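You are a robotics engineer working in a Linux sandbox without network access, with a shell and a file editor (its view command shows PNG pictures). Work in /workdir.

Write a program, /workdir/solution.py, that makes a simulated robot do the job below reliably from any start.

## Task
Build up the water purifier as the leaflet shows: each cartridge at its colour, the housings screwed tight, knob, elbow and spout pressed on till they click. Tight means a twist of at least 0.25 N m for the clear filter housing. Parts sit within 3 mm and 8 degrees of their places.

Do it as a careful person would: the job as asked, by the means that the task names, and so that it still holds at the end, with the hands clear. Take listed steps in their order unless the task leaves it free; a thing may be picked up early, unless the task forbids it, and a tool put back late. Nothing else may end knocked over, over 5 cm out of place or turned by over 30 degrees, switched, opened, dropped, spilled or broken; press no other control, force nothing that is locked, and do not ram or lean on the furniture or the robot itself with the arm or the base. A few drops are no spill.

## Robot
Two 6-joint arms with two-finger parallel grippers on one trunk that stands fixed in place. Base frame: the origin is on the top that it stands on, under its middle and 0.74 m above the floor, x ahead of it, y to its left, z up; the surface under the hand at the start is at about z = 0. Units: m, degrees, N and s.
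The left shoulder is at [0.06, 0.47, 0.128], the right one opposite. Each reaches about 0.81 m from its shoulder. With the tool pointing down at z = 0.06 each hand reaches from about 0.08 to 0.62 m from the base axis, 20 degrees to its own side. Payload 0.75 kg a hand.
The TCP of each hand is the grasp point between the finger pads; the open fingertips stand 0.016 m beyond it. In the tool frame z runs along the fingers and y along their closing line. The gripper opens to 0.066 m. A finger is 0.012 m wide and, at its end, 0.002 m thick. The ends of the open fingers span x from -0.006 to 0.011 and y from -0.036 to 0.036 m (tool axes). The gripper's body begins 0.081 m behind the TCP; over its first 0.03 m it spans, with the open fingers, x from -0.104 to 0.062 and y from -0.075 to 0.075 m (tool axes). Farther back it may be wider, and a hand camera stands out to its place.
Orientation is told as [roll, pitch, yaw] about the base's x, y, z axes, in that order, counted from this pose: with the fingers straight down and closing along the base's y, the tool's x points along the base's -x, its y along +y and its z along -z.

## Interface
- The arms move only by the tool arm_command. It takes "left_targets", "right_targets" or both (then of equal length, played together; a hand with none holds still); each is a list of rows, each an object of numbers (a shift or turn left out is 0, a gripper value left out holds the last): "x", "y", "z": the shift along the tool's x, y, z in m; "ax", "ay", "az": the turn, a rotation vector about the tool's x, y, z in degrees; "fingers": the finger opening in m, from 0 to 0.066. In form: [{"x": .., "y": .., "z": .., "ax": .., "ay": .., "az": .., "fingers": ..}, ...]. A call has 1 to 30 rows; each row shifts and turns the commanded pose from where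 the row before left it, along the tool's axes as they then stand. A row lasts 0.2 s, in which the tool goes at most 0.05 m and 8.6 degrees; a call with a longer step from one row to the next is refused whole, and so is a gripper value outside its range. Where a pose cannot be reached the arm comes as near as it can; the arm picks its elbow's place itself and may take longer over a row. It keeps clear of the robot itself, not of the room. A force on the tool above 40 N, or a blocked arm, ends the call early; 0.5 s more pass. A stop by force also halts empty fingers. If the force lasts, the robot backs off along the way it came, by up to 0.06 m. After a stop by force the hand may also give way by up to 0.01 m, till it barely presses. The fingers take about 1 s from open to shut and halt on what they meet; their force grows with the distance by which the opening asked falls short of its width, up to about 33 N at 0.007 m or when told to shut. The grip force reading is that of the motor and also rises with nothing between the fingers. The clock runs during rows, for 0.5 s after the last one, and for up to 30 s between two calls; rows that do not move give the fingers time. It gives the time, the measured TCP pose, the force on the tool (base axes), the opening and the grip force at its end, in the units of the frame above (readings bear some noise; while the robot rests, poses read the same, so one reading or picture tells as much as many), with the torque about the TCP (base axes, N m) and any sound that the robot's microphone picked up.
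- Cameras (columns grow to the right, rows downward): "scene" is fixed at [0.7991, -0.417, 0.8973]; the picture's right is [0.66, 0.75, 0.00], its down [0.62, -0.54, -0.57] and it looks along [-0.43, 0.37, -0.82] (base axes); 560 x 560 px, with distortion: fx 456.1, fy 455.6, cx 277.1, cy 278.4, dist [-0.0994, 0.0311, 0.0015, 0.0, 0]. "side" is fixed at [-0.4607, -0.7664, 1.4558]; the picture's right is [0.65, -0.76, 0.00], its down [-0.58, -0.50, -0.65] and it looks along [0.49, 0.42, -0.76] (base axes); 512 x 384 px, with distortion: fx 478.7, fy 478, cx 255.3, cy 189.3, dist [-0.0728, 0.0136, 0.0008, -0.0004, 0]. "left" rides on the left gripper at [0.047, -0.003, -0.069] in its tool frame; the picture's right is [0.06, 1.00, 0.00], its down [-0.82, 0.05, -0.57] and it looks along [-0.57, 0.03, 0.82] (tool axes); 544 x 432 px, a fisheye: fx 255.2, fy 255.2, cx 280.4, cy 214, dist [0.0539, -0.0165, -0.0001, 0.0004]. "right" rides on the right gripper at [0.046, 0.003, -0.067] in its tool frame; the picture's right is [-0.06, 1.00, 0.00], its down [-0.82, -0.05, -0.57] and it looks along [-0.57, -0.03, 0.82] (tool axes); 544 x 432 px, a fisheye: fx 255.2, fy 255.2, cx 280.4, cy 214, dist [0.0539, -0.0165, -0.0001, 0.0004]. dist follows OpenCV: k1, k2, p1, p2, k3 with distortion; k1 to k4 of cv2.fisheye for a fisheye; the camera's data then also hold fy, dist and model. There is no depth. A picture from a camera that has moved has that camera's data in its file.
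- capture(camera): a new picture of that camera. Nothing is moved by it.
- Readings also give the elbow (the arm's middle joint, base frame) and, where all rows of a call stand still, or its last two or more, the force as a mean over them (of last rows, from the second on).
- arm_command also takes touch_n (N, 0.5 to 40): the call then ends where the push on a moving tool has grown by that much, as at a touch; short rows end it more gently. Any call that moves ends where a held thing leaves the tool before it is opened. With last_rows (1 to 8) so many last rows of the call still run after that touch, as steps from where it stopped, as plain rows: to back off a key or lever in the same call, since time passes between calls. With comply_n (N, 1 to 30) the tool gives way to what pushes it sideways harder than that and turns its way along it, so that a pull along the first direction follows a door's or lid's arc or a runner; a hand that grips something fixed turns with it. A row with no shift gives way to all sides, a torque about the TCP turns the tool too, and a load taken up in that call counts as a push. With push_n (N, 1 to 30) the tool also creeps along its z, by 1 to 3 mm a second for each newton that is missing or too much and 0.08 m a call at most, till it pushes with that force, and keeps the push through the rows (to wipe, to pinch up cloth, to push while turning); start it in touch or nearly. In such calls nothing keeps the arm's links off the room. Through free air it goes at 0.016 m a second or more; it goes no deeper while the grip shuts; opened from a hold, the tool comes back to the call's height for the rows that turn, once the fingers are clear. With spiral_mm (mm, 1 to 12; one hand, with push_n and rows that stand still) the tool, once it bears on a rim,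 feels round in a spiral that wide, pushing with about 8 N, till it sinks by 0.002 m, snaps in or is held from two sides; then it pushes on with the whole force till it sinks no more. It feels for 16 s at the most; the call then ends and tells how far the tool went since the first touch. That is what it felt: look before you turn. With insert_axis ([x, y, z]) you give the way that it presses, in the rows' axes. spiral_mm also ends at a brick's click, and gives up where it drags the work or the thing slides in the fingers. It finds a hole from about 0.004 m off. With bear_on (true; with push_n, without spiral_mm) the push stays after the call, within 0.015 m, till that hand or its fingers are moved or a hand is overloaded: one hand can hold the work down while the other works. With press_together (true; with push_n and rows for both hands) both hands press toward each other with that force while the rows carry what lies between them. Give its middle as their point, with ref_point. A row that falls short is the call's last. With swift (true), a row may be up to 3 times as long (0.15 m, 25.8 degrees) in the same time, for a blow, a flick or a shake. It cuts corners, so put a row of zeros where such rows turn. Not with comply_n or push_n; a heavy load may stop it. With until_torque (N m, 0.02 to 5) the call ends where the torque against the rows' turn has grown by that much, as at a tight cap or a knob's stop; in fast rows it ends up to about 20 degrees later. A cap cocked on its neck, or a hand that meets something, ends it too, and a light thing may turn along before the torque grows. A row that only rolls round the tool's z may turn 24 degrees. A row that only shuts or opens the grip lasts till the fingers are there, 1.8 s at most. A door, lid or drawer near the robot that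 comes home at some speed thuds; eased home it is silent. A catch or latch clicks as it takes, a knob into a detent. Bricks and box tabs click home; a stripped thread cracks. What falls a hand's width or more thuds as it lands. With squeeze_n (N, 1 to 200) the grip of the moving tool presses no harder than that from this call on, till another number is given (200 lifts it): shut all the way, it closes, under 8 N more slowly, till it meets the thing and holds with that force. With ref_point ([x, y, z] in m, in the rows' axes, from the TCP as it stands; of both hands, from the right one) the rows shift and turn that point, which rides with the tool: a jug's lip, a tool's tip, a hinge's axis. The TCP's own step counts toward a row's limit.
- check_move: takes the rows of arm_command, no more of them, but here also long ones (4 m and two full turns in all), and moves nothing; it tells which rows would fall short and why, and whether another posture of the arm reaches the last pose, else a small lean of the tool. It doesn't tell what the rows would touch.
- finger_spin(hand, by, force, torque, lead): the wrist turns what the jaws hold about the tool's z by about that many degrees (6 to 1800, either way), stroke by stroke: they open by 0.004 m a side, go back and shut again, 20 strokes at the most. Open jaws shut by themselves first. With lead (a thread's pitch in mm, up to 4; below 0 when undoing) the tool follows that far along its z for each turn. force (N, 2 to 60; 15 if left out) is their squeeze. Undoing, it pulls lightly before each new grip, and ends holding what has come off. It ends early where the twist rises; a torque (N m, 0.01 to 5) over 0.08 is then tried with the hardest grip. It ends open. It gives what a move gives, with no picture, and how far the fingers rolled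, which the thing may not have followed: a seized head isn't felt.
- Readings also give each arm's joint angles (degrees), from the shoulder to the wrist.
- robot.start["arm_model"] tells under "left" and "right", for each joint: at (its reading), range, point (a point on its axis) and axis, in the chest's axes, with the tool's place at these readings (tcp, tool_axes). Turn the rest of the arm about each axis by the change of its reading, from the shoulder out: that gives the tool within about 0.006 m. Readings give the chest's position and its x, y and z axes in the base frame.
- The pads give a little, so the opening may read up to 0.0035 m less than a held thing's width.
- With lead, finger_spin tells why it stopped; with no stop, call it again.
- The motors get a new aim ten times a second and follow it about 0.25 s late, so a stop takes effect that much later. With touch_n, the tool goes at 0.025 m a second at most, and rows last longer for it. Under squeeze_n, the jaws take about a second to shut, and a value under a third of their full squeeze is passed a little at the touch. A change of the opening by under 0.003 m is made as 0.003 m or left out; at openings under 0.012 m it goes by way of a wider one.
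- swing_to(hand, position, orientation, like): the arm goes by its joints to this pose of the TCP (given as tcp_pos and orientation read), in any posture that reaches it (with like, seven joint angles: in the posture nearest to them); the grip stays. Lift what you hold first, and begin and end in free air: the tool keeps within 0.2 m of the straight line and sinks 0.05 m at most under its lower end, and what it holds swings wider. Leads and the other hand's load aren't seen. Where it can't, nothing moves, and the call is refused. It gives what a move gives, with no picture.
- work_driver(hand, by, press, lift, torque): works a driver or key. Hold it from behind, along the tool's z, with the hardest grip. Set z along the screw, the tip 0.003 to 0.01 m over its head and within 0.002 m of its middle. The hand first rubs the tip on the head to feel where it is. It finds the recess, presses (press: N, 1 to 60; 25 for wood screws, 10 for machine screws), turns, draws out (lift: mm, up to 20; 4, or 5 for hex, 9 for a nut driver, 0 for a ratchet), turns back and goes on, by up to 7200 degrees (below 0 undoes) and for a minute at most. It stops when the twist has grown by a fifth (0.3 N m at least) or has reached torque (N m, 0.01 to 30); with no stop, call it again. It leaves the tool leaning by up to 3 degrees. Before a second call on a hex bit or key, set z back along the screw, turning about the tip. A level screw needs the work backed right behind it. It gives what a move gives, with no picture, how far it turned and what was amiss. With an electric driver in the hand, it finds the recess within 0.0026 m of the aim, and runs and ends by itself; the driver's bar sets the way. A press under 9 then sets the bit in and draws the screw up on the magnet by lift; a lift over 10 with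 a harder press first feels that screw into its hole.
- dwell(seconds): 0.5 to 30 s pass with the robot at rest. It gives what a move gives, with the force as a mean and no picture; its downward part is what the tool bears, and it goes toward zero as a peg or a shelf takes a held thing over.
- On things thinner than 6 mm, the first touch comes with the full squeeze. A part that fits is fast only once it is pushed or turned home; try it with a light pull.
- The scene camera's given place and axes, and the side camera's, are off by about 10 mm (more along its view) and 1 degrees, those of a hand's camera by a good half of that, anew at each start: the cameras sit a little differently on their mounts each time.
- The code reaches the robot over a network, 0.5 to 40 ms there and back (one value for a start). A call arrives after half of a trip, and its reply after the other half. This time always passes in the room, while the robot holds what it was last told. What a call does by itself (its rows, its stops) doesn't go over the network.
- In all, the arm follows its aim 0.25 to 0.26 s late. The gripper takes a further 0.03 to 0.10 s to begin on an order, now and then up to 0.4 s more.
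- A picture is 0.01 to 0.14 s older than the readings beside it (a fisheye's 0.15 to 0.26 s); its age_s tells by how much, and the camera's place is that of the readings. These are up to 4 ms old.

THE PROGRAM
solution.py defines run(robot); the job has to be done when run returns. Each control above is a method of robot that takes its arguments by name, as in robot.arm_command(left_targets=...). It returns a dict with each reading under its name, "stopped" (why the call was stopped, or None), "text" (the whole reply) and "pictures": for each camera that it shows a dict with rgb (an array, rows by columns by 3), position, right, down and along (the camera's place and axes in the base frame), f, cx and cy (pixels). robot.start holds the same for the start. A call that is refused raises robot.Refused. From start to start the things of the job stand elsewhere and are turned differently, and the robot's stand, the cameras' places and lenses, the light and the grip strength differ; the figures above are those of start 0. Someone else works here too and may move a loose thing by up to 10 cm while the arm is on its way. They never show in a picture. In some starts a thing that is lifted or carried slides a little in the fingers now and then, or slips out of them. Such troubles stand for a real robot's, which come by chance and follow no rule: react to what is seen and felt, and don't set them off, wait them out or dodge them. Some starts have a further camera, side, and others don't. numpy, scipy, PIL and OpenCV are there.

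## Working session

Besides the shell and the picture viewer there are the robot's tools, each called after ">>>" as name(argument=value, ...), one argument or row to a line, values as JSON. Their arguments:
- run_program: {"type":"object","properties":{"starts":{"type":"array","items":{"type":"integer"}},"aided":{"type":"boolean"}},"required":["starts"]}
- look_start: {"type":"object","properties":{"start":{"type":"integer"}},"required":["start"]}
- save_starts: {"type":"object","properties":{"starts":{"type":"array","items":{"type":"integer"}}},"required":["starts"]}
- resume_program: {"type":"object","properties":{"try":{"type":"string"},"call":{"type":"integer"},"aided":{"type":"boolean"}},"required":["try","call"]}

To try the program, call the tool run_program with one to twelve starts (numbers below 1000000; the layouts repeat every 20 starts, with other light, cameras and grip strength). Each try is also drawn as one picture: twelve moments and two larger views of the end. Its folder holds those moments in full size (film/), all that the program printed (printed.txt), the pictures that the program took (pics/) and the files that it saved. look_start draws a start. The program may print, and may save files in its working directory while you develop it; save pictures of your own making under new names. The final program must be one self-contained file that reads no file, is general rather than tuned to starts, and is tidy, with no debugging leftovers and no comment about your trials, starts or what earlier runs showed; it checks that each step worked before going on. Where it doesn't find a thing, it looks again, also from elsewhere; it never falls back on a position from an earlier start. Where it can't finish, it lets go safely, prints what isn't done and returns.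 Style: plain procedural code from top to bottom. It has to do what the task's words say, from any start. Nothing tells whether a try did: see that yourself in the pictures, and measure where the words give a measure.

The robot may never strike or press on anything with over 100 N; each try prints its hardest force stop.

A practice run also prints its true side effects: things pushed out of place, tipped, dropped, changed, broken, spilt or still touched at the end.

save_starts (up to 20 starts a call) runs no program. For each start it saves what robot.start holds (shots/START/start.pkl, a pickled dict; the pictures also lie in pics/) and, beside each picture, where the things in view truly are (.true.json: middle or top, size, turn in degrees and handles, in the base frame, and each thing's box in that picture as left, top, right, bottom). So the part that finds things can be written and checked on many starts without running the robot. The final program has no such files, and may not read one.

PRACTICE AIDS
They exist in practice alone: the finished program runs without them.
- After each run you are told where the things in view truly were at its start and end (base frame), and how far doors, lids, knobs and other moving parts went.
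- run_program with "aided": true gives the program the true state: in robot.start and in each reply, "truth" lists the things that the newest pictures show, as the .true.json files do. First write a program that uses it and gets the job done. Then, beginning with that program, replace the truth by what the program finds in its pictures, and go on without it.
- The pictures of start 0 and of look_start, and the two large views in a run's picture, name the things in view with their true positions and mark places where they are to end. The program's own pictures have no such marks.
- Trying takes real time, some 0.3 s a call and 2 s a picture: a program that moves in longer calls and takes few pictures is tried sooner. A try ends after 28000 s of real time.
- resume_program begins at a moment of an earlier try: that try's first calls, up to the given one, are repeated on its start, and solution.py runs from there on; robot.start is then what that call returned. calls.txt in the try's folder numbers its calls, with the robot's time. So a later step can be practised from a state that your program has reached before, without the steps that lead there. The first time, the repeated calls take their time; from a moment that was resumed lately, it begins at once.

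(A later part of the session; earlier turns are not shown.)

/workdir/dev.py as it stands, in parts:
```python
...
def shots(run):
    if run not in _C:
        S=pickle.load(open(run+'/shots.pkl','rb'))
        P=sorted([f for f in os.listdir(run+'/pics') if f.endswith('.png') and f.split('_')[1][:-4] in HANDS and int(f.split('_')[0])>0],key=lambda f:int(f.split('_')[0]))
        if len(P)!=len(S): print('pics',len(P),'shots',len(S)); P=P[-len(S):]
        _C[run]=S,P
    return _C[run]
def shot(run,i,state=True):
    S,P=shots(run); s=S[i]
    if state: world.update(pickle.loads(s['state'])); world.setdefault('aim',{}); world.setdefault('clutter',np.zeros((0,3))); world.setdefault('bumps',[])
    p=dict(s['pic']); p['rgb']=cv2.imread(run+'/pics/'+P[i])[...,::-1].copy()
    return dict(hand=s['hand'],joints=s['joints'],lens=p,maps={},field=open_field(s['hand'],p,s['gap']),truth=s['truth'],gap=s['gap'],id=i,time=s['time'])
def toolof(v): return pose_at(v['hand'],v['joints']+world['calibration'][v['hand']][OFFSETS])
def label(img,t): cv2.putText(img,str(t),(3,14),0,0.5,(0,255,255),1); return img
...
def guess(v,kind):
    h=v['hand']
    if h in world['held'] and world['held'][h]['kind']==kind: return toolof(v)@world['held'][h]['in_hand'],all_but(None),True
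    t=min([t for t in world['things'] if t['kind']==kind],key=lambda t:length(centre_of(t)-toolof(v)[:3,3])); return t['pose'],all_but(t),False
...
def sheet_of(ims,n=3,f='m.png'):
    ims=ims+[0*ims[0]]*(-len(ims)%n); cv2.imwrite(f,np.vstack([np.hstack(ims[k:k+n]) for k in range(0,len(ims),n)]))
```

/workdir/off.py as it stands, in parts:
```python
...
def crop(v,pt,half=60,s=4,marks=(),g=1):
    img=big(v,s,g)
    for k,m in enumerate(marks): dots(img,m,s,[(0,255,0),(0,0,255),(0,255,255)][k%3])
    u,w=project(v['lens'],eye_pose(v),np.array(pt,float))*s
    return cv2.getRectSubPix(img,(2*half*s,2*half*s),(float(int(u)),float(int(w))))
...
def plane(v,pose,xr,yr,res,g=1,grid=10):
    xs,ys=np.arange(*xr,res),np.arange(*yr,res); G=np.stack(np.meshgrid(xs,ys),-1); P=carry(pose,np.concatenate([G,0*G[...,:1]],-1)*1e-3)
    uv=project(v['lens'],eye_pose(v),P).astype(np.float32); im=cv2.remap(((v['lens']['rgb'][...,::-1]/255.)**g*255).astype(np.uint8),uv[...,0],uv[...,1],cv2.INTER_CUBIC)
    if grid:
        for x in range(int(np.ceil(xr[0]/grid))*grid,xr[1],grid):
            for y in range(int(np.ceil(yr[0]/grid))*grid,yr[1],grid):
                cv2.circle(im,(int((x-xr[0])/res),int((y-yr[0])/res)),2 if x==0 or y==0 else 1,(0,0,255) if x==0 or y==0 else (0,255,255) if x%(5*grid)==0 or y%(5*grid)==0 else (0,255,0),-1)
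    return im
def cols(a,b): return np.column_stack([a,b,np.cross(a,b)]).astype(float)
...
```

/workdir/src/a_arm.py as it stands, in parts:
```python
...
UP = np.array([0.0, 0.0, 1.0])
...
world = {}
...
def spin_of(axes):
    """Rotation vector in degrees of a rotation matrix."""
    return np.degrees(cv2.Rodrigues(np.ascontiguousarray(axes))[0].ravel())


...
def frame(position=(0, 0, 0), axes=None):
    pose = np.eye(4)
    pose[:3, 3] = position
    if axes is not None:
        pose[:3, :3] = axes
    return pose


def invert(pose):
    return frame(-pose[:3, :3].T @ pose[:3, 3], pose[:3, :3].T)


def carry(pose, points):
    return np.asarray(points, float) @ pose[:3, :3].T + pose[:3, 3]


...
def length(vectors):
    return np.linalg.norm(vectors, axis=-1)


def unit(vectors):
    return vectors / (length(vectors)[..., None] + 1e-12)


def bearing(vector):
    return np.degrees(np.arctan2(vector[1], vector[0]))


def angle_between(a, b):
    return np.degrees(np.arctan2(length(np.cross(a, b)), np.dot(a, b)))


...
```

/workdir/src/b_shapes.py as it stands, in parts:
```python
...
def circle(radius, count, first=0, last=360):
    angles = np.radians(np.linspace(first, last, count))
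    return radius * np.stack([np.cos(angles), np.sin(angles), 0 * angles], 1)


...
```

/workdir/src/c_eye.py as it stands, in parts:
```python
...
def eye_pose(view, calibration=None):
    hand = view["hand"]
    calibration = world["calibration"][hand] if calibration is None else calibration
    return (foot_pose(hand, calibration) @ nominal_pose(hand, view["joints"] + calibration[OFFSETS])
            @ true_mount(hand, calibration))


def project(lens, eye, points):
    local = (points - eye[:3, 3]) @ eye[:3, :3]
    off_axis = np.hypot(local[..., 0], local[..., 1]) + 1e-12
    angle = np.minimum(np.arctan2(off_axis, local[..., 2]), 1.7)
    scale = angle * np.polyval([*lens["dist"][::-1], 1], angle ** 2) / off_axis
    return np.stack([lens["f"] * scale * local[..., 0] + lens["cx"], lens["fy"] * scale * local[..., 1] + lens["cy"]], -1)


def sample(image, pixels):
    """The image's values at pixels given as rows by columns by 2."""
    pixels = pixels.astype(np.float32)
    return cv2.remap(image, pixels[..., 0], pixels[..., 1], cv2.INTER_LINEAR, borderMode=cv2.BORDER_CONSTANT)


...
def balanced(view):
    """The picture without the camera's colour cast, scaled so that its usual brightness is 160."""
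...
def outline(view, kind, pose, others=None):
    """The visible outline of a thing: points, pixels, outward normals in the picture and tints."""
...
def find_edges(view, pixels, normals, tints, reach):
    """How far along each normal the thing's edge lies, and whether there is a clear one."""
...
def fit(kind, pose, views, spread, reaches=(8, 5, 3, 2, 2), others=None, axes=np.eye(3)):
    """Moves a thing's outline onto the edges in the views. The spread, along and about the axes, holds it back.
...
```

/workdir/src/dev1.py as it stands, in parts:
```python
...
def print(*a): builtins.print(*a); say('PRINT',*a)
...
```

```bash
cd /workdir && cat runs/034_start63/out.txt | cut -c1-240
```

```text
1276.3 ===== elbow cpu 1 calls 0 pics 0
1283.8   holders [[380.0, 511.0, 11.0]]
1283.8  examine #0 True elbow [ 375.2 -352.9   21.9] y-90 t0 | err [ 0.2 -0.1 -0.1] y-90.0 t0 share 0.86  
1283.8  plan right cost 0.9 final True tilts 15 15 point [ 0.  0. 27.]
1293.1  picked #2 ('elbow', 0.83, 34) elbow [ 374.9 -353.2   55.8] y-90 t0 | err [ 1.   0.6 -1.2] y-91.0 t0 g 0.0165
1298.3   load #3 [(0.94, 16), (0.33, 7), (0.1, 2)] d [-0.4 -0.  -0.9] [-0.2  0.3 -0.1]
1298.3   base #3 (0.8, 45) 56 d [-0.2  0.4  1.2] 0.3
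1302.3   load #4 [(0.87, 13), (0.18, 2), (0.06, 1)] d [-0.  -0.1 -0.1] [-0.  -0.8  0.1]
1302.3   base #4 (0.83, 25) 30 d [0.  0.4 1.2] -0.1
1302.3  lined up onbase [-108.1  -57.5   68. ] t1.0 | true [-109.4  -54.8   67. ] y13 t1 z[0.049, 0.086]
1310.0  lowered onbase [-108.4  -57.5   50.5] t0.2 | true [-109.4  -54.8   50. ] y13 t0 z[0.032, 0.068] F[-0.1, 2.3, 3.5] T[-0.31, 0.05, 0.05] g0.0165
1311.1   bear 7 [ 0.7 -0.4 -0.4] F[0.1, 6.1, 9.7] T[0.37, -0.19, 0.01] g0.0165 [0.031, 0.067]
1314.5  released onbase [-107.9  -57.6   49.8] t0.2 | true [-107.4  -55.6   49. ] y17 t5 z[0.029, 0.069]
1315.5   base #5 (0.92, 49) 53 d [1.2 1.2 0.7] 0.2
1315.5  placed ('elbow', 0.93, 37) onbase [-108.7  -57.1   49. ] t0.0 | true [-107.4  -55.6   49. ] y17 t5 z[0.029, 0.069]
1321.8   bear 7 [-1.4  1.1  2. ] F[0.8, 6.0, 12.1] T[0.12, -0.01, 0.0] g0.0051 [0.031, 0.067]
1322.7   bear 13 [-2.2  1.5  1.9] F[-0.2, 4.3, 18.2] T[0.16, -0.11, 0.06] g0.0051 [0.031, 0.067]
1323.6   ! arm_command  snap
1323.6   bear 18 [-3.1  2.   0.9] F[1.7, 12.3, 22.5] T[-0.16, -0.02, 0.03] g0.0051 [0.03, 0.066]
1326.0  pushed onbase [-108.7  -57.1   48. ] t0.0 | true [-108.4  -54.7   48. ] y17 t0 z[0.03, 0.066]
1327.0   base #6 (0.89, 16) 18 d [ 0.3  0.6 -0.5] 0.4
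1327.0  CONFIRMED ('elbow', 0.94, 31) onbase [-108.7  -57.1   48. ] t0.0 | true [-108.4  -54.7   48. ] y17 t0 z[0.03, 0.066]
1327.0  plan right cost 1.2 final True tilts 15 15 point [ 0.  0. 27.]
1334.6  picked #7 ('elbow', 0.9, 37) elbow [140.3 -43.4  47.1] y12 t0 | err [ 0.3 -1.6 -0.9] y13.0 t0 g 0.0165
1335.3 turn 0 got 0.0 tool [-111.9  -42.8   64.3] q6 -30 F[0.5, -1.8, 1.4] T[0.01, 0.08, -0.01] g0.0165 | true [-108.4  -54.7   48. ] 13.0 0 [0.03, 0.066]
1335.3      base [252.    5.2] -4.3 | true [247.   4.] -4
1336.8 turn -4 got -3.5 tool [-111.8  -42.5   64.2] q6 -25 F[2.3, 14.1, -0.7] T[-0.33, -0.08, 0.22] g0.0163 | true [-108.4  -54.7   48. ] 13.0 0 [0.03, 0.066]
1336.8      base [252.    5.2] -4.3 | true [247.   4.] -4
1337.5 turn -8 got -6.8 tool [-111.8  -42.8   64.1] q6 -20 F[3.4, 10.4, -1.3] T[-0.26, 0.21, 0.25] g0.0165 | true [-108.4  -54.7   48. ] 13.0 0 [0.03, 0.066]
1337.5      base [252.    5.2] -4.3 | true [247.   4.] -4
1338.5 turn -12 got -10.2 tool [-111.6  -42.8   64.1] q6 -16 F[3.4, 11.4, -0.9] T[-0.24, 0.18, 0.3] g0.0165 | true [-108.4  -54.7   48. ] 13.0 0 [0.03, 0.066]
1338.5      base [252.    5.2] -4.3 | true [247.   4.] -4
1339.4 turn -16 got -14.0 tool [-111.6  -42.9   64.1] q6 -10 F[1.6, 5.8, -2.5] T[-0.12, 0.23, 0.36] g0.0165 | true [-108.4  -54.7   48. ] 13.0 0 [0.03, 0.066]
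1339.4      base [252.    5.2] -4.3 | true [247.   4.] -4
1341.1 turn -20 got -17.9 tool [-111.4  -42.7   63.9] q6 -5 F[0.9, 2.8, -6.2] T[0.12, 0.1, 0.41] g0.0165 | true [-108.4  -54.7   48. ] 13.0 0 [0.03, 0.066]
1341.1      base [252.    5.2] -4.3 | true [247.   4.] -4
1342.7 turn -12 got -13.1 tool [-111.3  -42.9   64.1] q6 -13 F[-3.4, -8.6, -5.0] T[0.35, -0.14, -0.16] g0.0165 | true [-108.4  -54.7   48. ] 13.0 0 [0.03, 0.066]
1342.7      base [252.    5.2] -4.3 | true [247.   4.] -4
1344.4 turn -4 got -6.2 tool [-111.6  -43.6   64.3] q6 -22 F[-3.5, -12.0, -1.0] T[0.25, -0.02, -0.37] g0.0165 | true [-108.4  -54.7   48. ] 13.0 0 [0.03, 0.066]
1344.4      base [252.    5.2] -4.3 | true [247.   4.] -4
1347.6  released onbase [-109.1  -58.2   47.3] t0.4 | true [-108.4  -54.7   48. ] y17 t0 z[0.03, 0.066]
1348.6 released tool [-110.7  -44.7   97.6] q6 -21 F[0.6, 1.0, -6.9] T[0.28, -0.03, -0.07] g0.0315 | true [-108.4  -54.7   48. ] 13.0 0 [0.03, 0.066]
1356.2   holders [[380.0, 511.0, 11.0], [387.0, -352.0, 11.0]]
1356.2  examine #9 True spout [ 359.5 -257.8   74. ] y-90 t3 | err [ 0.6  1.  -2. ] y-90.0 t3 share 0.90  
1356.2  plan right cost 1.0 final True tilts 3 0 point [ 0.  0. 60.]
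1369.2  picked #11 ('spout', 0.95, 121) spout [ 359.4 -258.2  107.1] y-90 t3 | err [ 0.4  0.6 -2.9] y-90.0 t3 g 0.0076
1370.2 look 12 after pick onbase [ 127.1 -254.3  107.7] t2.7 | true [ 125.2 -255.9  111. ] y-86 t3 z[0.044, 0.178]
1378.8 look 13 fresh [0, 0, 0.09] onbase [112.8 -67.6 179.3] t0.6 | true [112.  -67.4 182. ] y0 t0 z[0.116, 0.247]
1381.0 look 14 fresh [0, -0.03, 0.05] onbase [112.1 -99.  139.2] t0.5 | true [111.1 -98.5 142. ] y0 t0 z[0.077, 0.208]
1382.8 look 15 fresh [0, -0.05, 0.04] onbase [ 112.1 -118.   129.9] t0.4 | true [ 110.5 -117.6  133. ] y0 t0 z[0.067, 0.198]
1385.2 look 16 fresh [0.04, 0, 0.04] onbase [151.3 -68.6 135.4] t0.2 | true [150.2 -68.7 138. ] y0 t0 z[0.073, 0.204]
1387.1 look 17 fresh [0, 0, 0.035] onbase [110.3 -67.5 124.1] t0.2 | true [108.9 -66.6 127. ] y0 t0 z[0.062, 0.192]
1393.1   felt -1.1 wanted -20.0 [0.5 0.6] F[2.8, 4.3, 12.0] T[-0.26, 0.24, 0.03] g0.0076
1393.1 touch tool [ 72.3 -51.6  97.7] q6 152 F[2.8, 4.3, 12.0] T[-0.26, 0.24, 0.03] g0.0076 | true [ 72.2 -72.1  95. ] -4.0 0 [0.03, 0.161]
1394.8   bear 22 [-0.3 -1.7 -0.4] F[1.0, 1.4, 22.4] T[0.42, -0.2, -0.01] g0.0078 [0.029, 0.161]
1394.8 pressed tool [ 72.  -53.   97.3] q6 152 F[1.0, 1.4, 22.4] T[0.42, -0.2, -0.01] g0.0078 | true [ 71.3 -74.2  95. ] -5.0 1 [0.029, 0.161]
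1399.6 look 18 slid [0, 0, 0.09] onbase [112.6 -67.9 185.6] t0.1 | true [112.  -68.4 188. ] y0 t2 z[0.122, 0.254]
1402.0 look 19 slid [0, -0.05, 0.04] onbase [ 112.  -118.4  131. ] t0.3 | true [ 110.5 -118.6  134. ] y-1 t1 z[0.068, 0.2]
1408.4   felt -1.8 wanted -20.0 [0.4 2. ] F[3.1, 5.0, 12.1] T[-0.27, 0.16, 0.03] g0.0076
1408.4 touch tool [ 72.  -50.7  97. ] q6 152 F[3.1, 5.0, 12.1] T[-0.27, 0.16, 0.03] g0.0076 | true [ 71.1 -71.2  95. ] -5.0 1 [0.03, 0.161]
1409.3   bear 8 [-0.2  0.2 -0. ] F[1.2, 2.1, 11.7] T[0.16, -0.22, 0.02] g0.0076 [0.03, 0.161]
1410.7 pressed tool [ 72.  -49.7  97.1] q6 152 F[-6.0, -10.6, 10.2] T[0.16, -0.24, 0.02] g0.0076 | true [ 71.1 -70.2  96. ] -6.0 1 [0.03, 0.161]
1415.3 look 20 pivot [0, 0, 0.09] onbase [112.1 -68.7 186.4] t0.2 | true [111.  -68.4 190. ] y-2 t0 z[0.124, 0.255]
1417.6 look 21 pivot [0, -0.05, 0.04] onbase [ 112.7 -117.9  131.2] t0.6 | true [ 110.5 -117.6  135. ] y-2 t1 z[0.069, 0.201]
1424.0   felt -1.7 wanted -20.0 [1.2 0.9] F[-1.3, -2.3, 5.4] T[0.18, -0.25, -0.01] g0.0076
1424.0 touch tool [ 73.  -51.6  97.1] q6 152 F[-1.3, -2.3, 5.4] T[0.18, -0.25, -0.01] g0.0076 | true [ 72.2 -72.1  95. ] -6.0 0 [0.03, 0.161]
1424.9   bear 8 [-0.2 -0.4 -0. ] F[-1.4, -1.8, 8.4] T[0.44, -0.2, 0.01] g0.0076 [0.03, 0.161]
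1426.8 pressed tool [ 72.7 -63.   96. ] q6 152 F[6.3, 9.4, 13.9] T[-0.02, 0.1, -0.03] g0.0076 | true [ 70.1 -84.3  90. ] -8.0 11 [0.02, 0.161]
1431.5 look 22 pivot back [0, 0, 0.09] onbase [112.7 -68.9 186.2] t0.3 | true [111.1 -69.4 186. ] y-4 t12 z[0.115, 0.256]
1433.9 look 23 pivot back [0, -0.05, 0.04] onbase [ 113.4 -117.5  131.5] t0.4 | true [ 110.5 -118.6  131. ] y-4 t11 z[0.061, 0.201]
```

```bash
cd /workdir && cat > t48.py <<'E'
exec(open('dev.py').read())
R='runs/034_start63'
ims=[]
for i in range(12,24):
    v=shot(R,i); P,o,_=guess(v,'spout')
    pts,px,nr,ti=outline(v,'spout',P,o); off,cl=find_edges(v,px,nr,ti,2); ok=cl&(abs(off)<1.5)
    ims.append(label(crop(v,carry(P,[0,0,0.02]),45,4,[px[ok],px[~ok]]),i))
    T=toolof(v)
    r=fit('spout',P,[v],[0.0007,0.0005,0.003,1,2,1],(8,5,3,2),o,T[:3,:3])
    d=invert(T)@r['pose']; a=invert(T)@P
    print(i,round(r['share'],2),r['support'],'foot',(d[:3,3]-a[:3,3])*1e3,spin_of(d[:3,:3]@a[:3,:3].T))
sheet_of(ims,4)
E
python3 t48.py; sed -n 263,341p runs/031_start64/out.txt | cut -c1-200
```

```text
12 0.97 29 foot [-0.084  0.092 -2.344] [-0.138  0.278 -0.059]
13 0.62 20 foot [-0.176  0.343  0.792] [-0.048  0.078  0.287]
14 0.83 24 foot [-0.332  0.09  -1.762] [0.016 0.107 0.107]
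15 0.83 24 foot [-0.184 -0.008 -2.473] [0.03  0.227 0.025]
16 0.83 24 foot [-0.179 -0.043 -2.406] [0.084 0.189 0.048]
17 0.79 23 foot [-0.223  0.095 -1.811] [-0.136  0.123 -0.053]
18 0.77 23 foot [ 0.747  0.004 -1.889] [0.124 1.036 0.137]
19 0.83 25 foot [ 0.75  -0.131 -1.994] [0.148 0.958 0.029]
20 0.52 17 foot [0.278 0.196 1.626] [-0.065  0.27   0.124]
21 0.79 23 foot [-0.9   -0.22  -2.811] [ 0.204 -0.318  0.003]
22 0.72 21 foot [-0.861 -1.508  0.191] [ 0.935 -0.691 -0.473]
23 0.69 20 foot [-0.816 -1.269 -0.606] [ 0.777 -0.638 -0.41 ]
1287.3 ===== elbow cpu 142 calls 804 pics 152
1299.3  examine #152 True elbow [ 379.8 -290.9   11.8] y33 t91 | err [-0.2 -0.3 -0.2] y39.0 t90 share 0.88  
1299.3  plan right cost 8.9 final False tilts 31 60 point [  0. -12.  27.]
1317.0  picked #154 ('elbow', 0.76, 39) elbow [ 381.1 -291.1   38.1] y33 t91 | err [ 0.1 -0.5 -0.9] y42.0 t90 g 0.0398
1324.4   load #155 [(0.71, 30), (0.47, 19), (0.11, 4)] d [ 0.1  0.5 -0.8] [ 0.5 -0.3 -0.6]
1324.4   base #155 (0.78, 69) 88 d [ 0.8 -0.1  0.9] -0.2
1328.2   load #156 [(0.75, 27), (0.68, 25), (0.35, 14)] d [ 0.2 -0.   0.2] [ 0.1 -2.3 -0.1]
1328.2   base #156 (0.86, 51) 59 d [0.1 0.9 0.8] -0.5
1332.2  lined up onbase [105.4 -55.8  70.6] t0.2 | true [106.  -55.3  70. ] y-31 t2 z[0.051, 0.088]
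1334.9  lowered onbase [105.8 -55.7  53.5] t0.5 | true [106.  -54.3  53. ] y-31 t1 z[0.034, 0.071] F[0.7, -0.7, 2.6] T[0.06, 0.21, 0.15] g0.0398
1338.2  released onbase [105.8 -55.7  53.5] t0.5 | true [106.  -54.3  48. ] y-31 t0 z[0.03, 0.066]
1344.8  examine #157 True elbow [353.8 -59.9  48.5] y-35 t1 | err [-1.2 -3.3  0.5] y-33.0 t0 share 0.97  
1344.8  plan right cost 1.2 final True tilts 15 15 point [ 0.  0. 27.]
1359.1  picked #159 ('elbow', 0.93, 38) elbow [352.4 -61.   80.2] y-34 t1 | err [-1.6 -3.3  0.2] y-32.0 t1 g 0.0166
1364.2   load #160 [(1.0, 20), (1.0, 19), (0.26, 6)] d [-0.4 -0.  -0.2] [-0.2  0.1 -0.4]
1364.2   base #160 (0.81, 13) 16 d [ 0.7 -0.4 -0.3] 0.1
1369.0   load #161 [(0.91, 10), (0.38, 6), (0.17, 4)] d [-0.   0.   0.2] [-0.   0.  -0.2]
1369.0   base #161 (0.9, 9) 10 d [0.6 0.7 0.1] 0.5
1371.1  lined up onbase [-111.   -57.5   66.5] t0.2 | true [-111.2  -53.9   66. ] y1 t2 z[0.048, 0.085]
1376.3   load #162 [(0.95, 18), (0.89, 17), (0.14, 3)] d [-0.4 -0.1 -0.3] [-0.1  0.2 -0.3]
1376.3   base #162 (0.86, 12) 14 d [ 0.4 -0.4 -0.3] 0.2
1380.8   load #163 [(0.93, 14), (0.38, 5), (0.15, 3)] d [ 0.2  0.  -0.4] [ 0.1 -0.2  0.2]
1380.8   base #163 (1.0, 9) 9 d [0.5 0.5 0.1] 0.4
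1382.8  lined up onbase [-111.3  -56.1   67.1] t0.1 | true [-112.2  -52.9   67. ] y0 t2 z[0.049, 0.086]
1387.9   load #164 [(0.79, 15), (0.7, 14), (0.23, 5)] d [-0.4  0.1 -0. ] [-0.1  0.2 -0.2]
1387.9   base #164 (0.81, 13) 16 d [ 0.4 -0.1 -0.4] 0.4
1394.2   load #165 [(0.6, 9), (0.29, 4), (0.21, 4)] d [0. 0. 0.] [0. 0. 0.]
1394.2   base #165 (0.7, 7) 10 d [0.6 0.3 0.1] 0.3
1395.4  lined up onbase [-111.   -60.    68.2] t0.1 | true [-111.   -57.9   70. ] y1 t7 z[0.049, 0.09]
1400.6   load #166 [(0.74, 14), (0.74, 14), (0.15, 3)] d [ 0.3  0.2 -0.8] [-0.  -0.8 -0.1]
1400.6   base #166 (0.88, 7) 8 d [ 0.3  0.2 -0.1] 0.4
1404.2   load #167 [(0.5, 8), (0.21, 3), (0.1, 2)] d [0. 0. 0.] [0. 0. 0.]
1404.2   base #167 (0.89, 8) 9 d [0.6 0.5 0.2] 0.2
1408.0  lined up onbase [-113.1  -56.6   68.2] t0.1 | true [-113.2  -54.    71. ] y1 t14 z[0.048, 0.093]
1412.9   load #168 [(0.67, 12), (0.63, 12), (0.17, 4)] d [ 0.1  0.  -0.8] [-0.1 -0.1  0. ]
1412.9   base #168 (1.0, 12) 12 d [ 0.1  0.1 -0.2] 0.4
1417.3   load #169 [(0.67, 10), (0.18, 2), (0.11, 2)] d [-0.1  0.2 -0.8] [0.  0.3 0.1]
1417.3   base #169 (0.77, 10) 13 d [-0.1 -0.5  0.1] -0.3
1417.3  lined up onbase [-110.3  -57.8   67.4] t0.3 | true [-109.2  -54.8   70. ] y4 t19 z[0.046, 0.094]
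1420.4 PRINT elbow: it does not go into its place
1432.0  released onbase [ 130.1 -405.2   24.7] t0.2 | true [ 117.  -428.2   12. ] y-26 t90 z[0.001, 0.023]
1438.0   base #170 (0.75, 87) 116 d [-0.5 -0.4 -0.8] 0.1
1438.0 seek base [250.5   0.9] -2.8 | true [251.   5.] -2
1447.7  examine #171 True elbow [ 349.  -430.2   12.1] y-19 t91 | err [-3.5  0.8  0.1] y-28.0 t90 share 0.96  
1447.7  plan right cost 9.8 final False tilts 32 60 point [  0. -12.  27.]
1461.9  picked #173 ('elbow', 0.88, 45) elbow [ 348.1 -429.8   39.9] y-22 t91 | err [-4.4 -1.7 -1.1] y-35.0 t90 g 0.0401
1470.8   load #174 [(0.74, 32), (0.86, 37), (0.24, 11)] d [1.3 0.1 3.5] [-0.5 -1.   1.4]
1470.8   base #174 (0.0, 0) 0.0 d [0. 0. 0.] 0.0
1475.3   load #175 [(0.91, 39), (0.88, 38), (0.18, 7)] d [-0.1  0.   0.8] [-0.3  0.4  0.8]
1475.3   base #175 (0.0, 0) 0.0 d [0. 0. 0.] 0.0
1475.3  lined up onbase [118.7 -56.1  67.6] t1.0 | true [115.1 -57.   68. ] y26 t0 z[0.049, 0.086]
1480.5   load #176 [(0.88, 38), (0.88, 38), (0.09, 4)] d [ 0.2  0.1 -0.3] [-0.1  0.6  0.4]
1480.5   base #176 (0.0, 0) 0.0 d [0. 0. 0.] 0.0
1486.8   load #177 [(0.93, 40), (0.88, 38), (0.21, 8)] d [ 0.   0.  -0.1] [ 0.1 -0.   0.2]
1486.8   base #177 (0.0, 0) 0.0 d [0. 0. 0.] 0.0
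1488.9  lined up onbase [120.6 -55.2  69.7] t0.2 | true [117. -56.  70.] y26 t2 z[0.051, 0.088]
1491.7  lowered onbase [119.6 -54.8  50.6] t0.6 | true [116. -55.  51.] y26 t1 z[0.032, 0.069] F[0.9, 1.5, 4.2] T[0.04, 0.24, 0.07] g0.0396
1495.0  released onbase [119.6 -54.8  50.6] t0.6 | true [116. -55.  48.] y24 t0 z[0.03, 0.066]
1501.7  examine #178 True elbow [365.9 -61.   47.7] y21 t0 | err [ 1.4 -3.  -0.3] y22.0 t0 share 0.91  
1501.7  plan right cost 1.3 final True tilts 15 15 point [ 0.  0. 27.]
1514.6  picked #180 ('elbow', 0.85, 34) elbow [366.1 -62.   75.2] y21 t1 | err [ 0.6 -3.   0.2] y21.0 t1 g 0.0166
1520.0   load #181 [(1.0, 19), (1.0, 20), (0.17, 4)] d [ 0.2  0.2 -0.4] [-0.  -0.2 -0.1]
1520.0   base #181 (0.93, 14) 15 d [ 0.7  0.2 -0.4] -0.2
1522.9   load #182 [(0.87, 13), (0.36, 5), (0.15, 3)] d [-0.1  0.1 -1.4] [-0.1 -1.5 -0. ]
1522.9   base #182 (1.0, 9) 9 d [0.8 0.5 0.1] 0.4
1526.7  lined up onbase [-111.2  -58.3   65.9] t0.3 | true [-112.2  -54.9   64. ] y0 t0 z[0.046, 0.082]
1529.1  lowered onbase [-111.2  -57.6   51.3] t0.2 | true [-112.2  -53.9   49. ] y0 t0 z[0.031, 0.067] F[-0.4, -0.5, 8.4] T[-0.34, -0.02, 0.06] g0.0166
1530.4   bear 7 [-0.5 -0.3  2.1] F[0.9, 4.5, 10.3] T[0.27, -0.04, -0.04] g0.0166 [0.031, 0.067]
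1533.8  released onbase [-111.3  -58.1   51.2] t0.1 | true [-113.1  -56.    49. ] y-3 t5 z[0.029, 0.069]
1535.0   base #183 (0.96, 22) 23 d [ 0.7 -1.6 -0.5] 0.4
1535.0  placed ('elbow', 0.88, 37) onbase [-112.   -57.5   49. ] t0.0 | true [-113.1  -56.    49. ] y-3 t5 z[0.029, 0.069]
1541.0   bear 7 [1.  0.6 2.1] F[0.3, -2.8, 7.3] T[0.28, -0.2, 0.05] g0.0053 [0.03, 0.068]
1542.1   bear 13 [1.5 1.3 1.8] F[0.8, 2.3, 15.3] T[-0.02, -0.05, 0.03] g0.0053 [0.03, 0.068]
1543.2   ! arm_command  snap
1543.2   bear 18 [2.2 2.3 0.7] F[1.8, 9.7, 18.4] T[-0.19, -0.18, 0.09] g0.0053 [0.029, 0.067]
1545.4  pushed onbase [-112.   -57.5   48. ] t0.0 | true [-113.2  -55.    48. ] y-3 t0 z[0.03, 0.066]
1546.5   base #184 (1.0, 4) 4 d [ 0.8 -0.  -0.2] 0.2
1546.5  CONFIRMED ('elbow', 0.91, 29) onbase [-112.   -57.5   48. ] t0.0 | true [-113.2  -55.    48. ] y-3 t0 z[0.03, 0.066]
1546.5 ===== spout cpu 152 calls 995 pics 185
```

View /workdir/m.png

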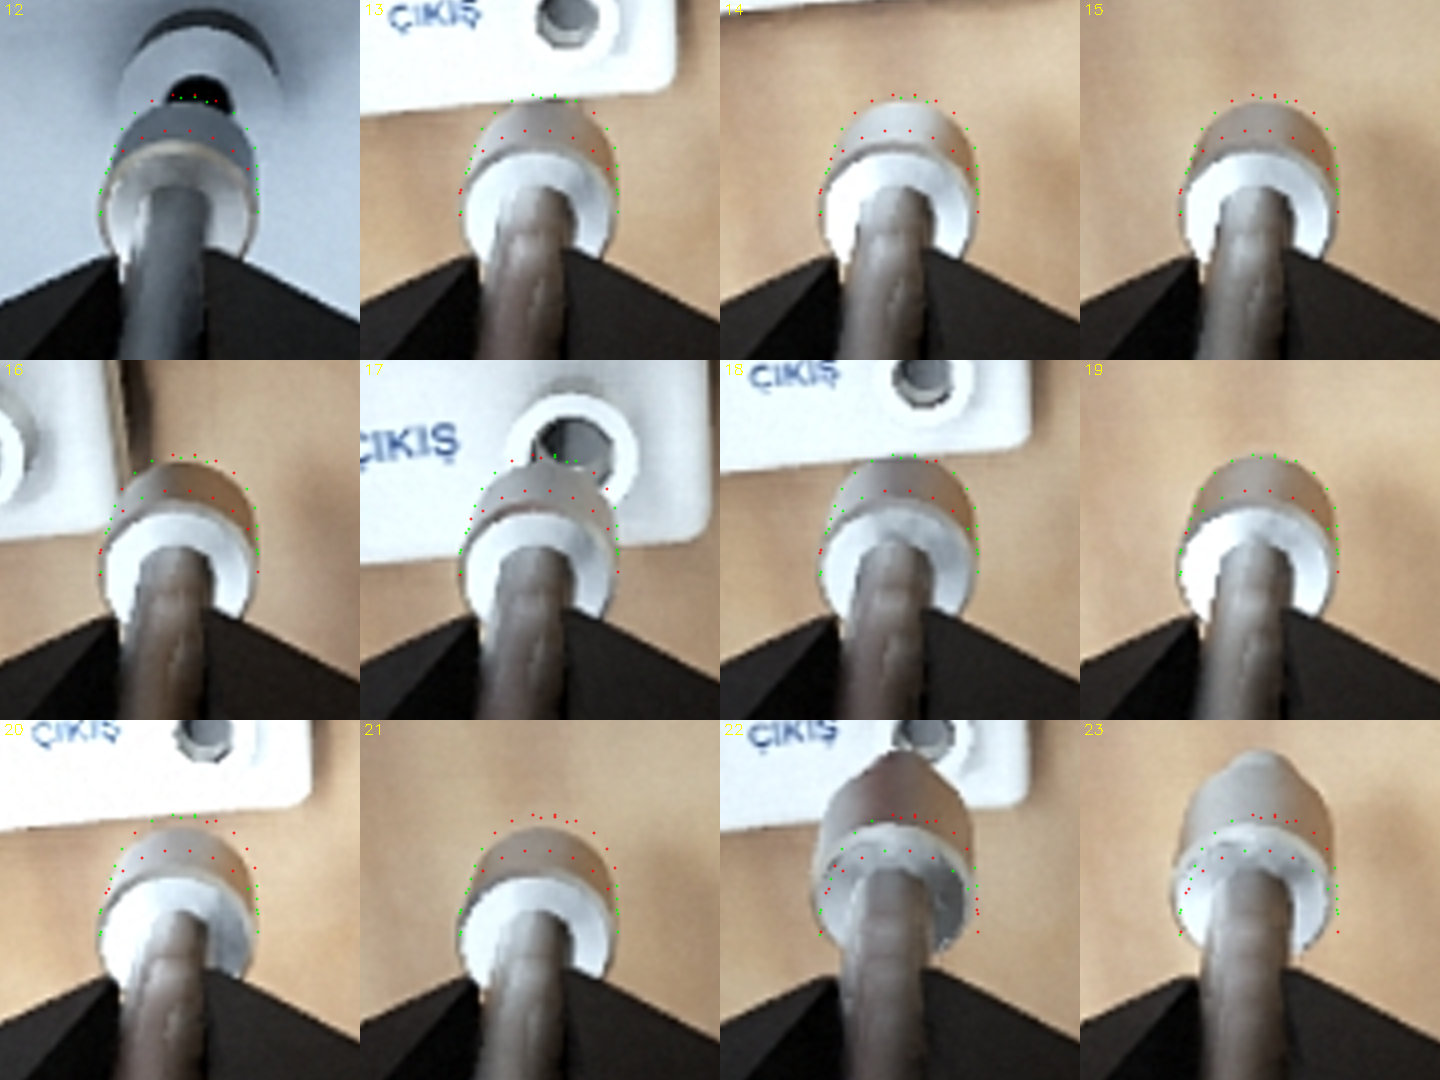

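```bash
cd /workdir && cat > t49.py <<'E'
exec(open('dev.py').read())
R='runs/034_start63'
ims=[]
for Rr,i in (('runs/034_start63',9),('runs/034_start63',10),('runs/034_start63',11),('runs/033_start63',7),('runs/033_start63',8),('runs/033_start63',9)):
    v=shot(Rr,i); world.update(pickle.loads(shots(Rr)[0][11 if '034' in Rr else 9]['state'])); P,o,_=guess(v,'spout')
    r=fit('spout',P,[v],[0.002,0.002,0.002,1,1,2],(6,4,2,2),o); P=r['pose']
    e=eye_pose(v)[:3,3]-P[:3,3]; a=unit(np.cross(P[:3,2],e)); 
    F=frame(P[:3,3],cols(a,-P[:3,2]))
    im=plane(v,F,(-25,25),(-50,10),0.14,grid=5); ims.append(label(im,f'{i} {angle_between(e,P[:3,2]):.0f} {length(e):.2f}'))
sheet_of(ims,3)
E
python3 t49.py
```

```text
(no output)
```

View /workdir/m.png

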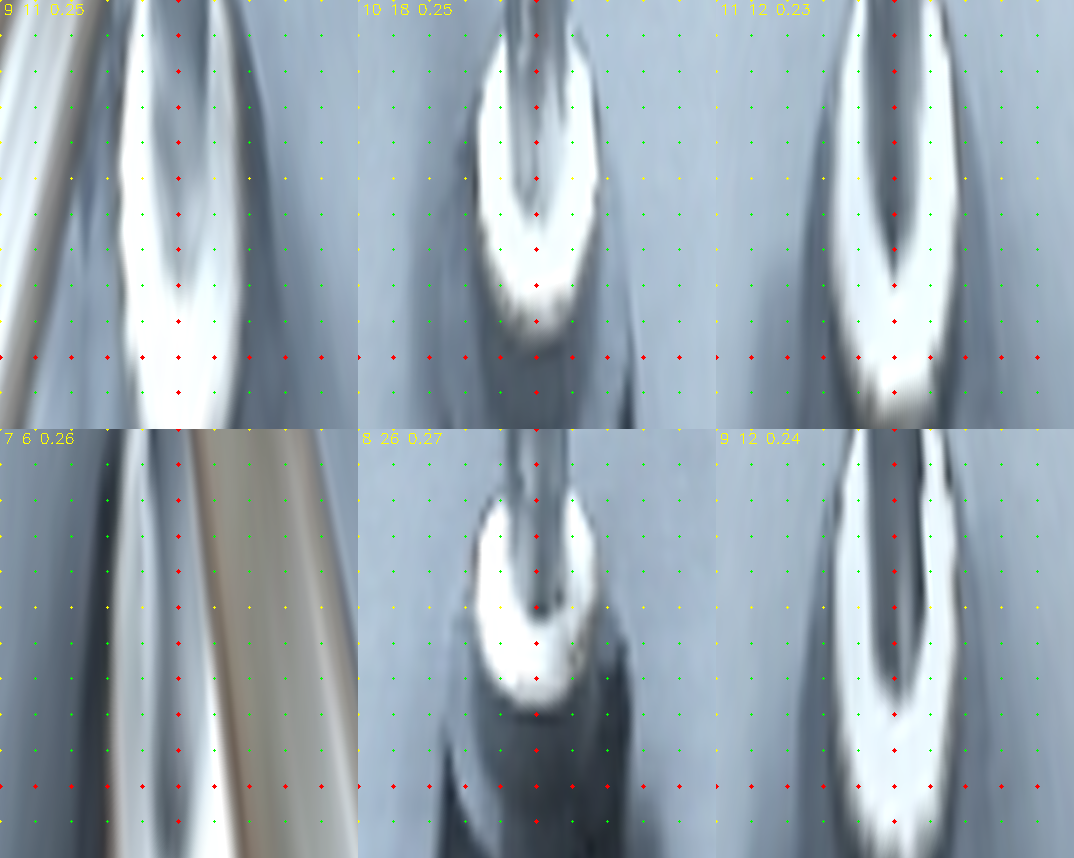

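```bash
cd /workdir && cat > t50.py <<'E'
exec(open('dev.py').read())
D=[]
for R,ids in (('runs/034_start63',range(12,20)),('runs/033_start63',[10,11,12])):
    ih=pickle.loads(shots(R)[0][list(ids)[0]]['state'])['held']['right']['in_hand']
    for i in ids:
        v=shot(R,i); balanced(v); D.append((R,v,toolof(v)@ih,eye_pose(v)))
def prof(r,z,a0,a1):
    out=[]
    for R,v,P,eye in D:
        e=carry(invert(P),eye[:3,3]); b=bearing(e)
        pts=lambda rr:carry(P,np.vstack([circle(rr,9,b+a0,b+a1),circle(rr,9,b-a1,b-a0)])+z*UP)
        im=balanced(v)
        a,c=(sample(im,project(v['lens'],eye,pts(r+d))[None])[0] for d in(-0.0004,0.0004))
        out.append(np.mean(np.minimum(length(a-c),60)))
    return np.mean(out)
np.set_printoptions(precision=0)
rs=np.arange(0.0035,0.0101,0.0003); print('r   ',rs*1e4)
for z in np.arange(0.024,0.038,0.001): print(f'{z*1e3:.0f} ',np.array([prof(r,z,0,110) for r in rs]))
print()
for z in np.arange(0.010,0.020,0.001): print(f'{z*1e3:.0f} ',np.array([prof(r,z,0,75) for r in rs]))
E
python3 t50.py
```

```text
r    [ 35.  38.  41.  44.  47.  50.  53.  56.  59.  62.  65.  68.  71.  74.  77.  80.  83.  86.  89.  92.  95.  98. 101.]
24  [21. 20. 17. 17. 20. 24. 28. 26. 23. 25. 24. 23. 25. 24. 26. 24. 21. 25. 26. 28. 24. 23. 21.]
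25  [22. 22. 19. 17. 16. 20. 22. 25. 26. 23. 25. 24. 26. 28. 28. 29. 26. 25. 26. 28. 24. 22. 20.]
26  [28. 25. 21. 18. 17. 14. 17. 19. 24. 26. 24. 25. 26. 28. 32. 34. 31. 26. 27. 28. 24. 22. 19.]
27  [34. 30. 26. 20. 18. 14. 10. 14. 17. 22. 26. 26. 26. 29. 34. 38. 36. 31. 27. 28. 25. 21. 18.]
28  [39. 36. 31. 25. 19. 14. 10.  8. 11. 15. 22. 28. 27. 31. 36. 42. 41. 36. 29. 29. 26. 19. 15.]
29  [43. 42. 39. 31. 23. 15. 10.  7.  6.  9. 16. 23. 30. 32. 37. 43. 44. 40. 32. 32. 25. 18. 13.]
30  [43. 45. 46. 40. 30. 18. 11.  7.  5.  6.  9. 17. 25. 36. 41. 43. 44. 43. 39. 34. 26. 17. 13.]
31  [36. 46. 50. 46. 39. 23. 14.  7.  5.  5.  5.  9. 20. 33. 46. 46. 43. 43. 42. 37. 27. 18. 14.]
32  [26. 41. 49. 51. 47. 31. 18.  9.  5.  4.  5.  8. 13. 31. 43. 49. 46. 40. 43. 37. 29. 21. 15.]
33  [24. 33. 43. 49. 51. 41. 22. 12.  8.  5.  6.  9. 14. 25. 39. 45. 47. 42. 40. 36. 29. 24. 17.]
34  [24. 32. 36. 44. 48. 43. 29. 18. 11.  7.  7. 10. 17. 23. 30. 40. 42. 44. 38. 32. 30. 26. 21.]
35  [25. 28. 33. 36. 42. 38. 32. 25. 15. 11.  9. 13. 19. 23. 26. 28. 35. 37. 36. 32. 29. 29. 23.]
36  [26. 29. 32. 35. 36. 33. 31. 28. 22. 16. 15. 17. 19. 20. 24. 25. 27. 29. 32. 32. 31. 28. 26.]
37  [25. 29. 31. 33. 35. 30. 27. 26. 24. 25. 22. 21. 22. 21. 22. 22. 24. 22. 27. 28. 29. 31. 26.]

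10  [13. 11. 10.  9.  8.  7.  7.  6.  6.  7.  9. 15. 21. 31. 39. 40. 39. 32. 21. 17. 14. 13. 13.]
11  [16. 14. 12. 11. 10.  9.  8.  7.  6.  6.  7.  9. 16. 23. 35. 42. 41. 38. 28. 19. 15. 14. 12.]
12  [21. 17. 14. 13. 12. 11. 10.  8.  8.  7.  6.  7. 10. 17. 26. 40. 44. 41. 34. 25. 17. 14. 13.]
13  [25. 22. 19. 15. 14. 12. 12. 10.  9.  8.  7.  6.  7. 10. 21. 31. 43. 44. 40. 30. 21. 15. 12.]
14  [29. 27. 23. 19. 17. 15. 13. 12. 12. 10.  9.  7.  7.  7. 12. 25. 36. 45. 44. 36. 26. 18. 13.]
15  [31. 29. 28. 24. 20. 18. 15. 14. 13. 12. 10.  9.  7.  7.  8. 16. 32. 39. 47. 42. 30. 22. 15.]
16  [34. 32. 30. 28. 25. 21. 19. 16. 15. 14. 13. 11.  9.  7.  7. 10. 24. 36. 42. 47. 36. 26. 19.]
17  [34. 34. 31. 30. 28. 26. 22. 20. 16. 16. 14. 13. 11.  9.  8.  8. 16. 30. 38. 43. 42. 30. 24.]
18  [36. 33. 34. 32. 30. 29. 26. 23. 21. 17. 17. 15. 13. 11.  9.  8. 13. 22. 32. 39. 40. 36. 26.]
19  [30. 36. 33. 33. 32. 30. 29. 26. 23. 22. 18. 18. 16. 13. 10.  8. 12. 18. 26. 34. 37. 35. 32.]
```

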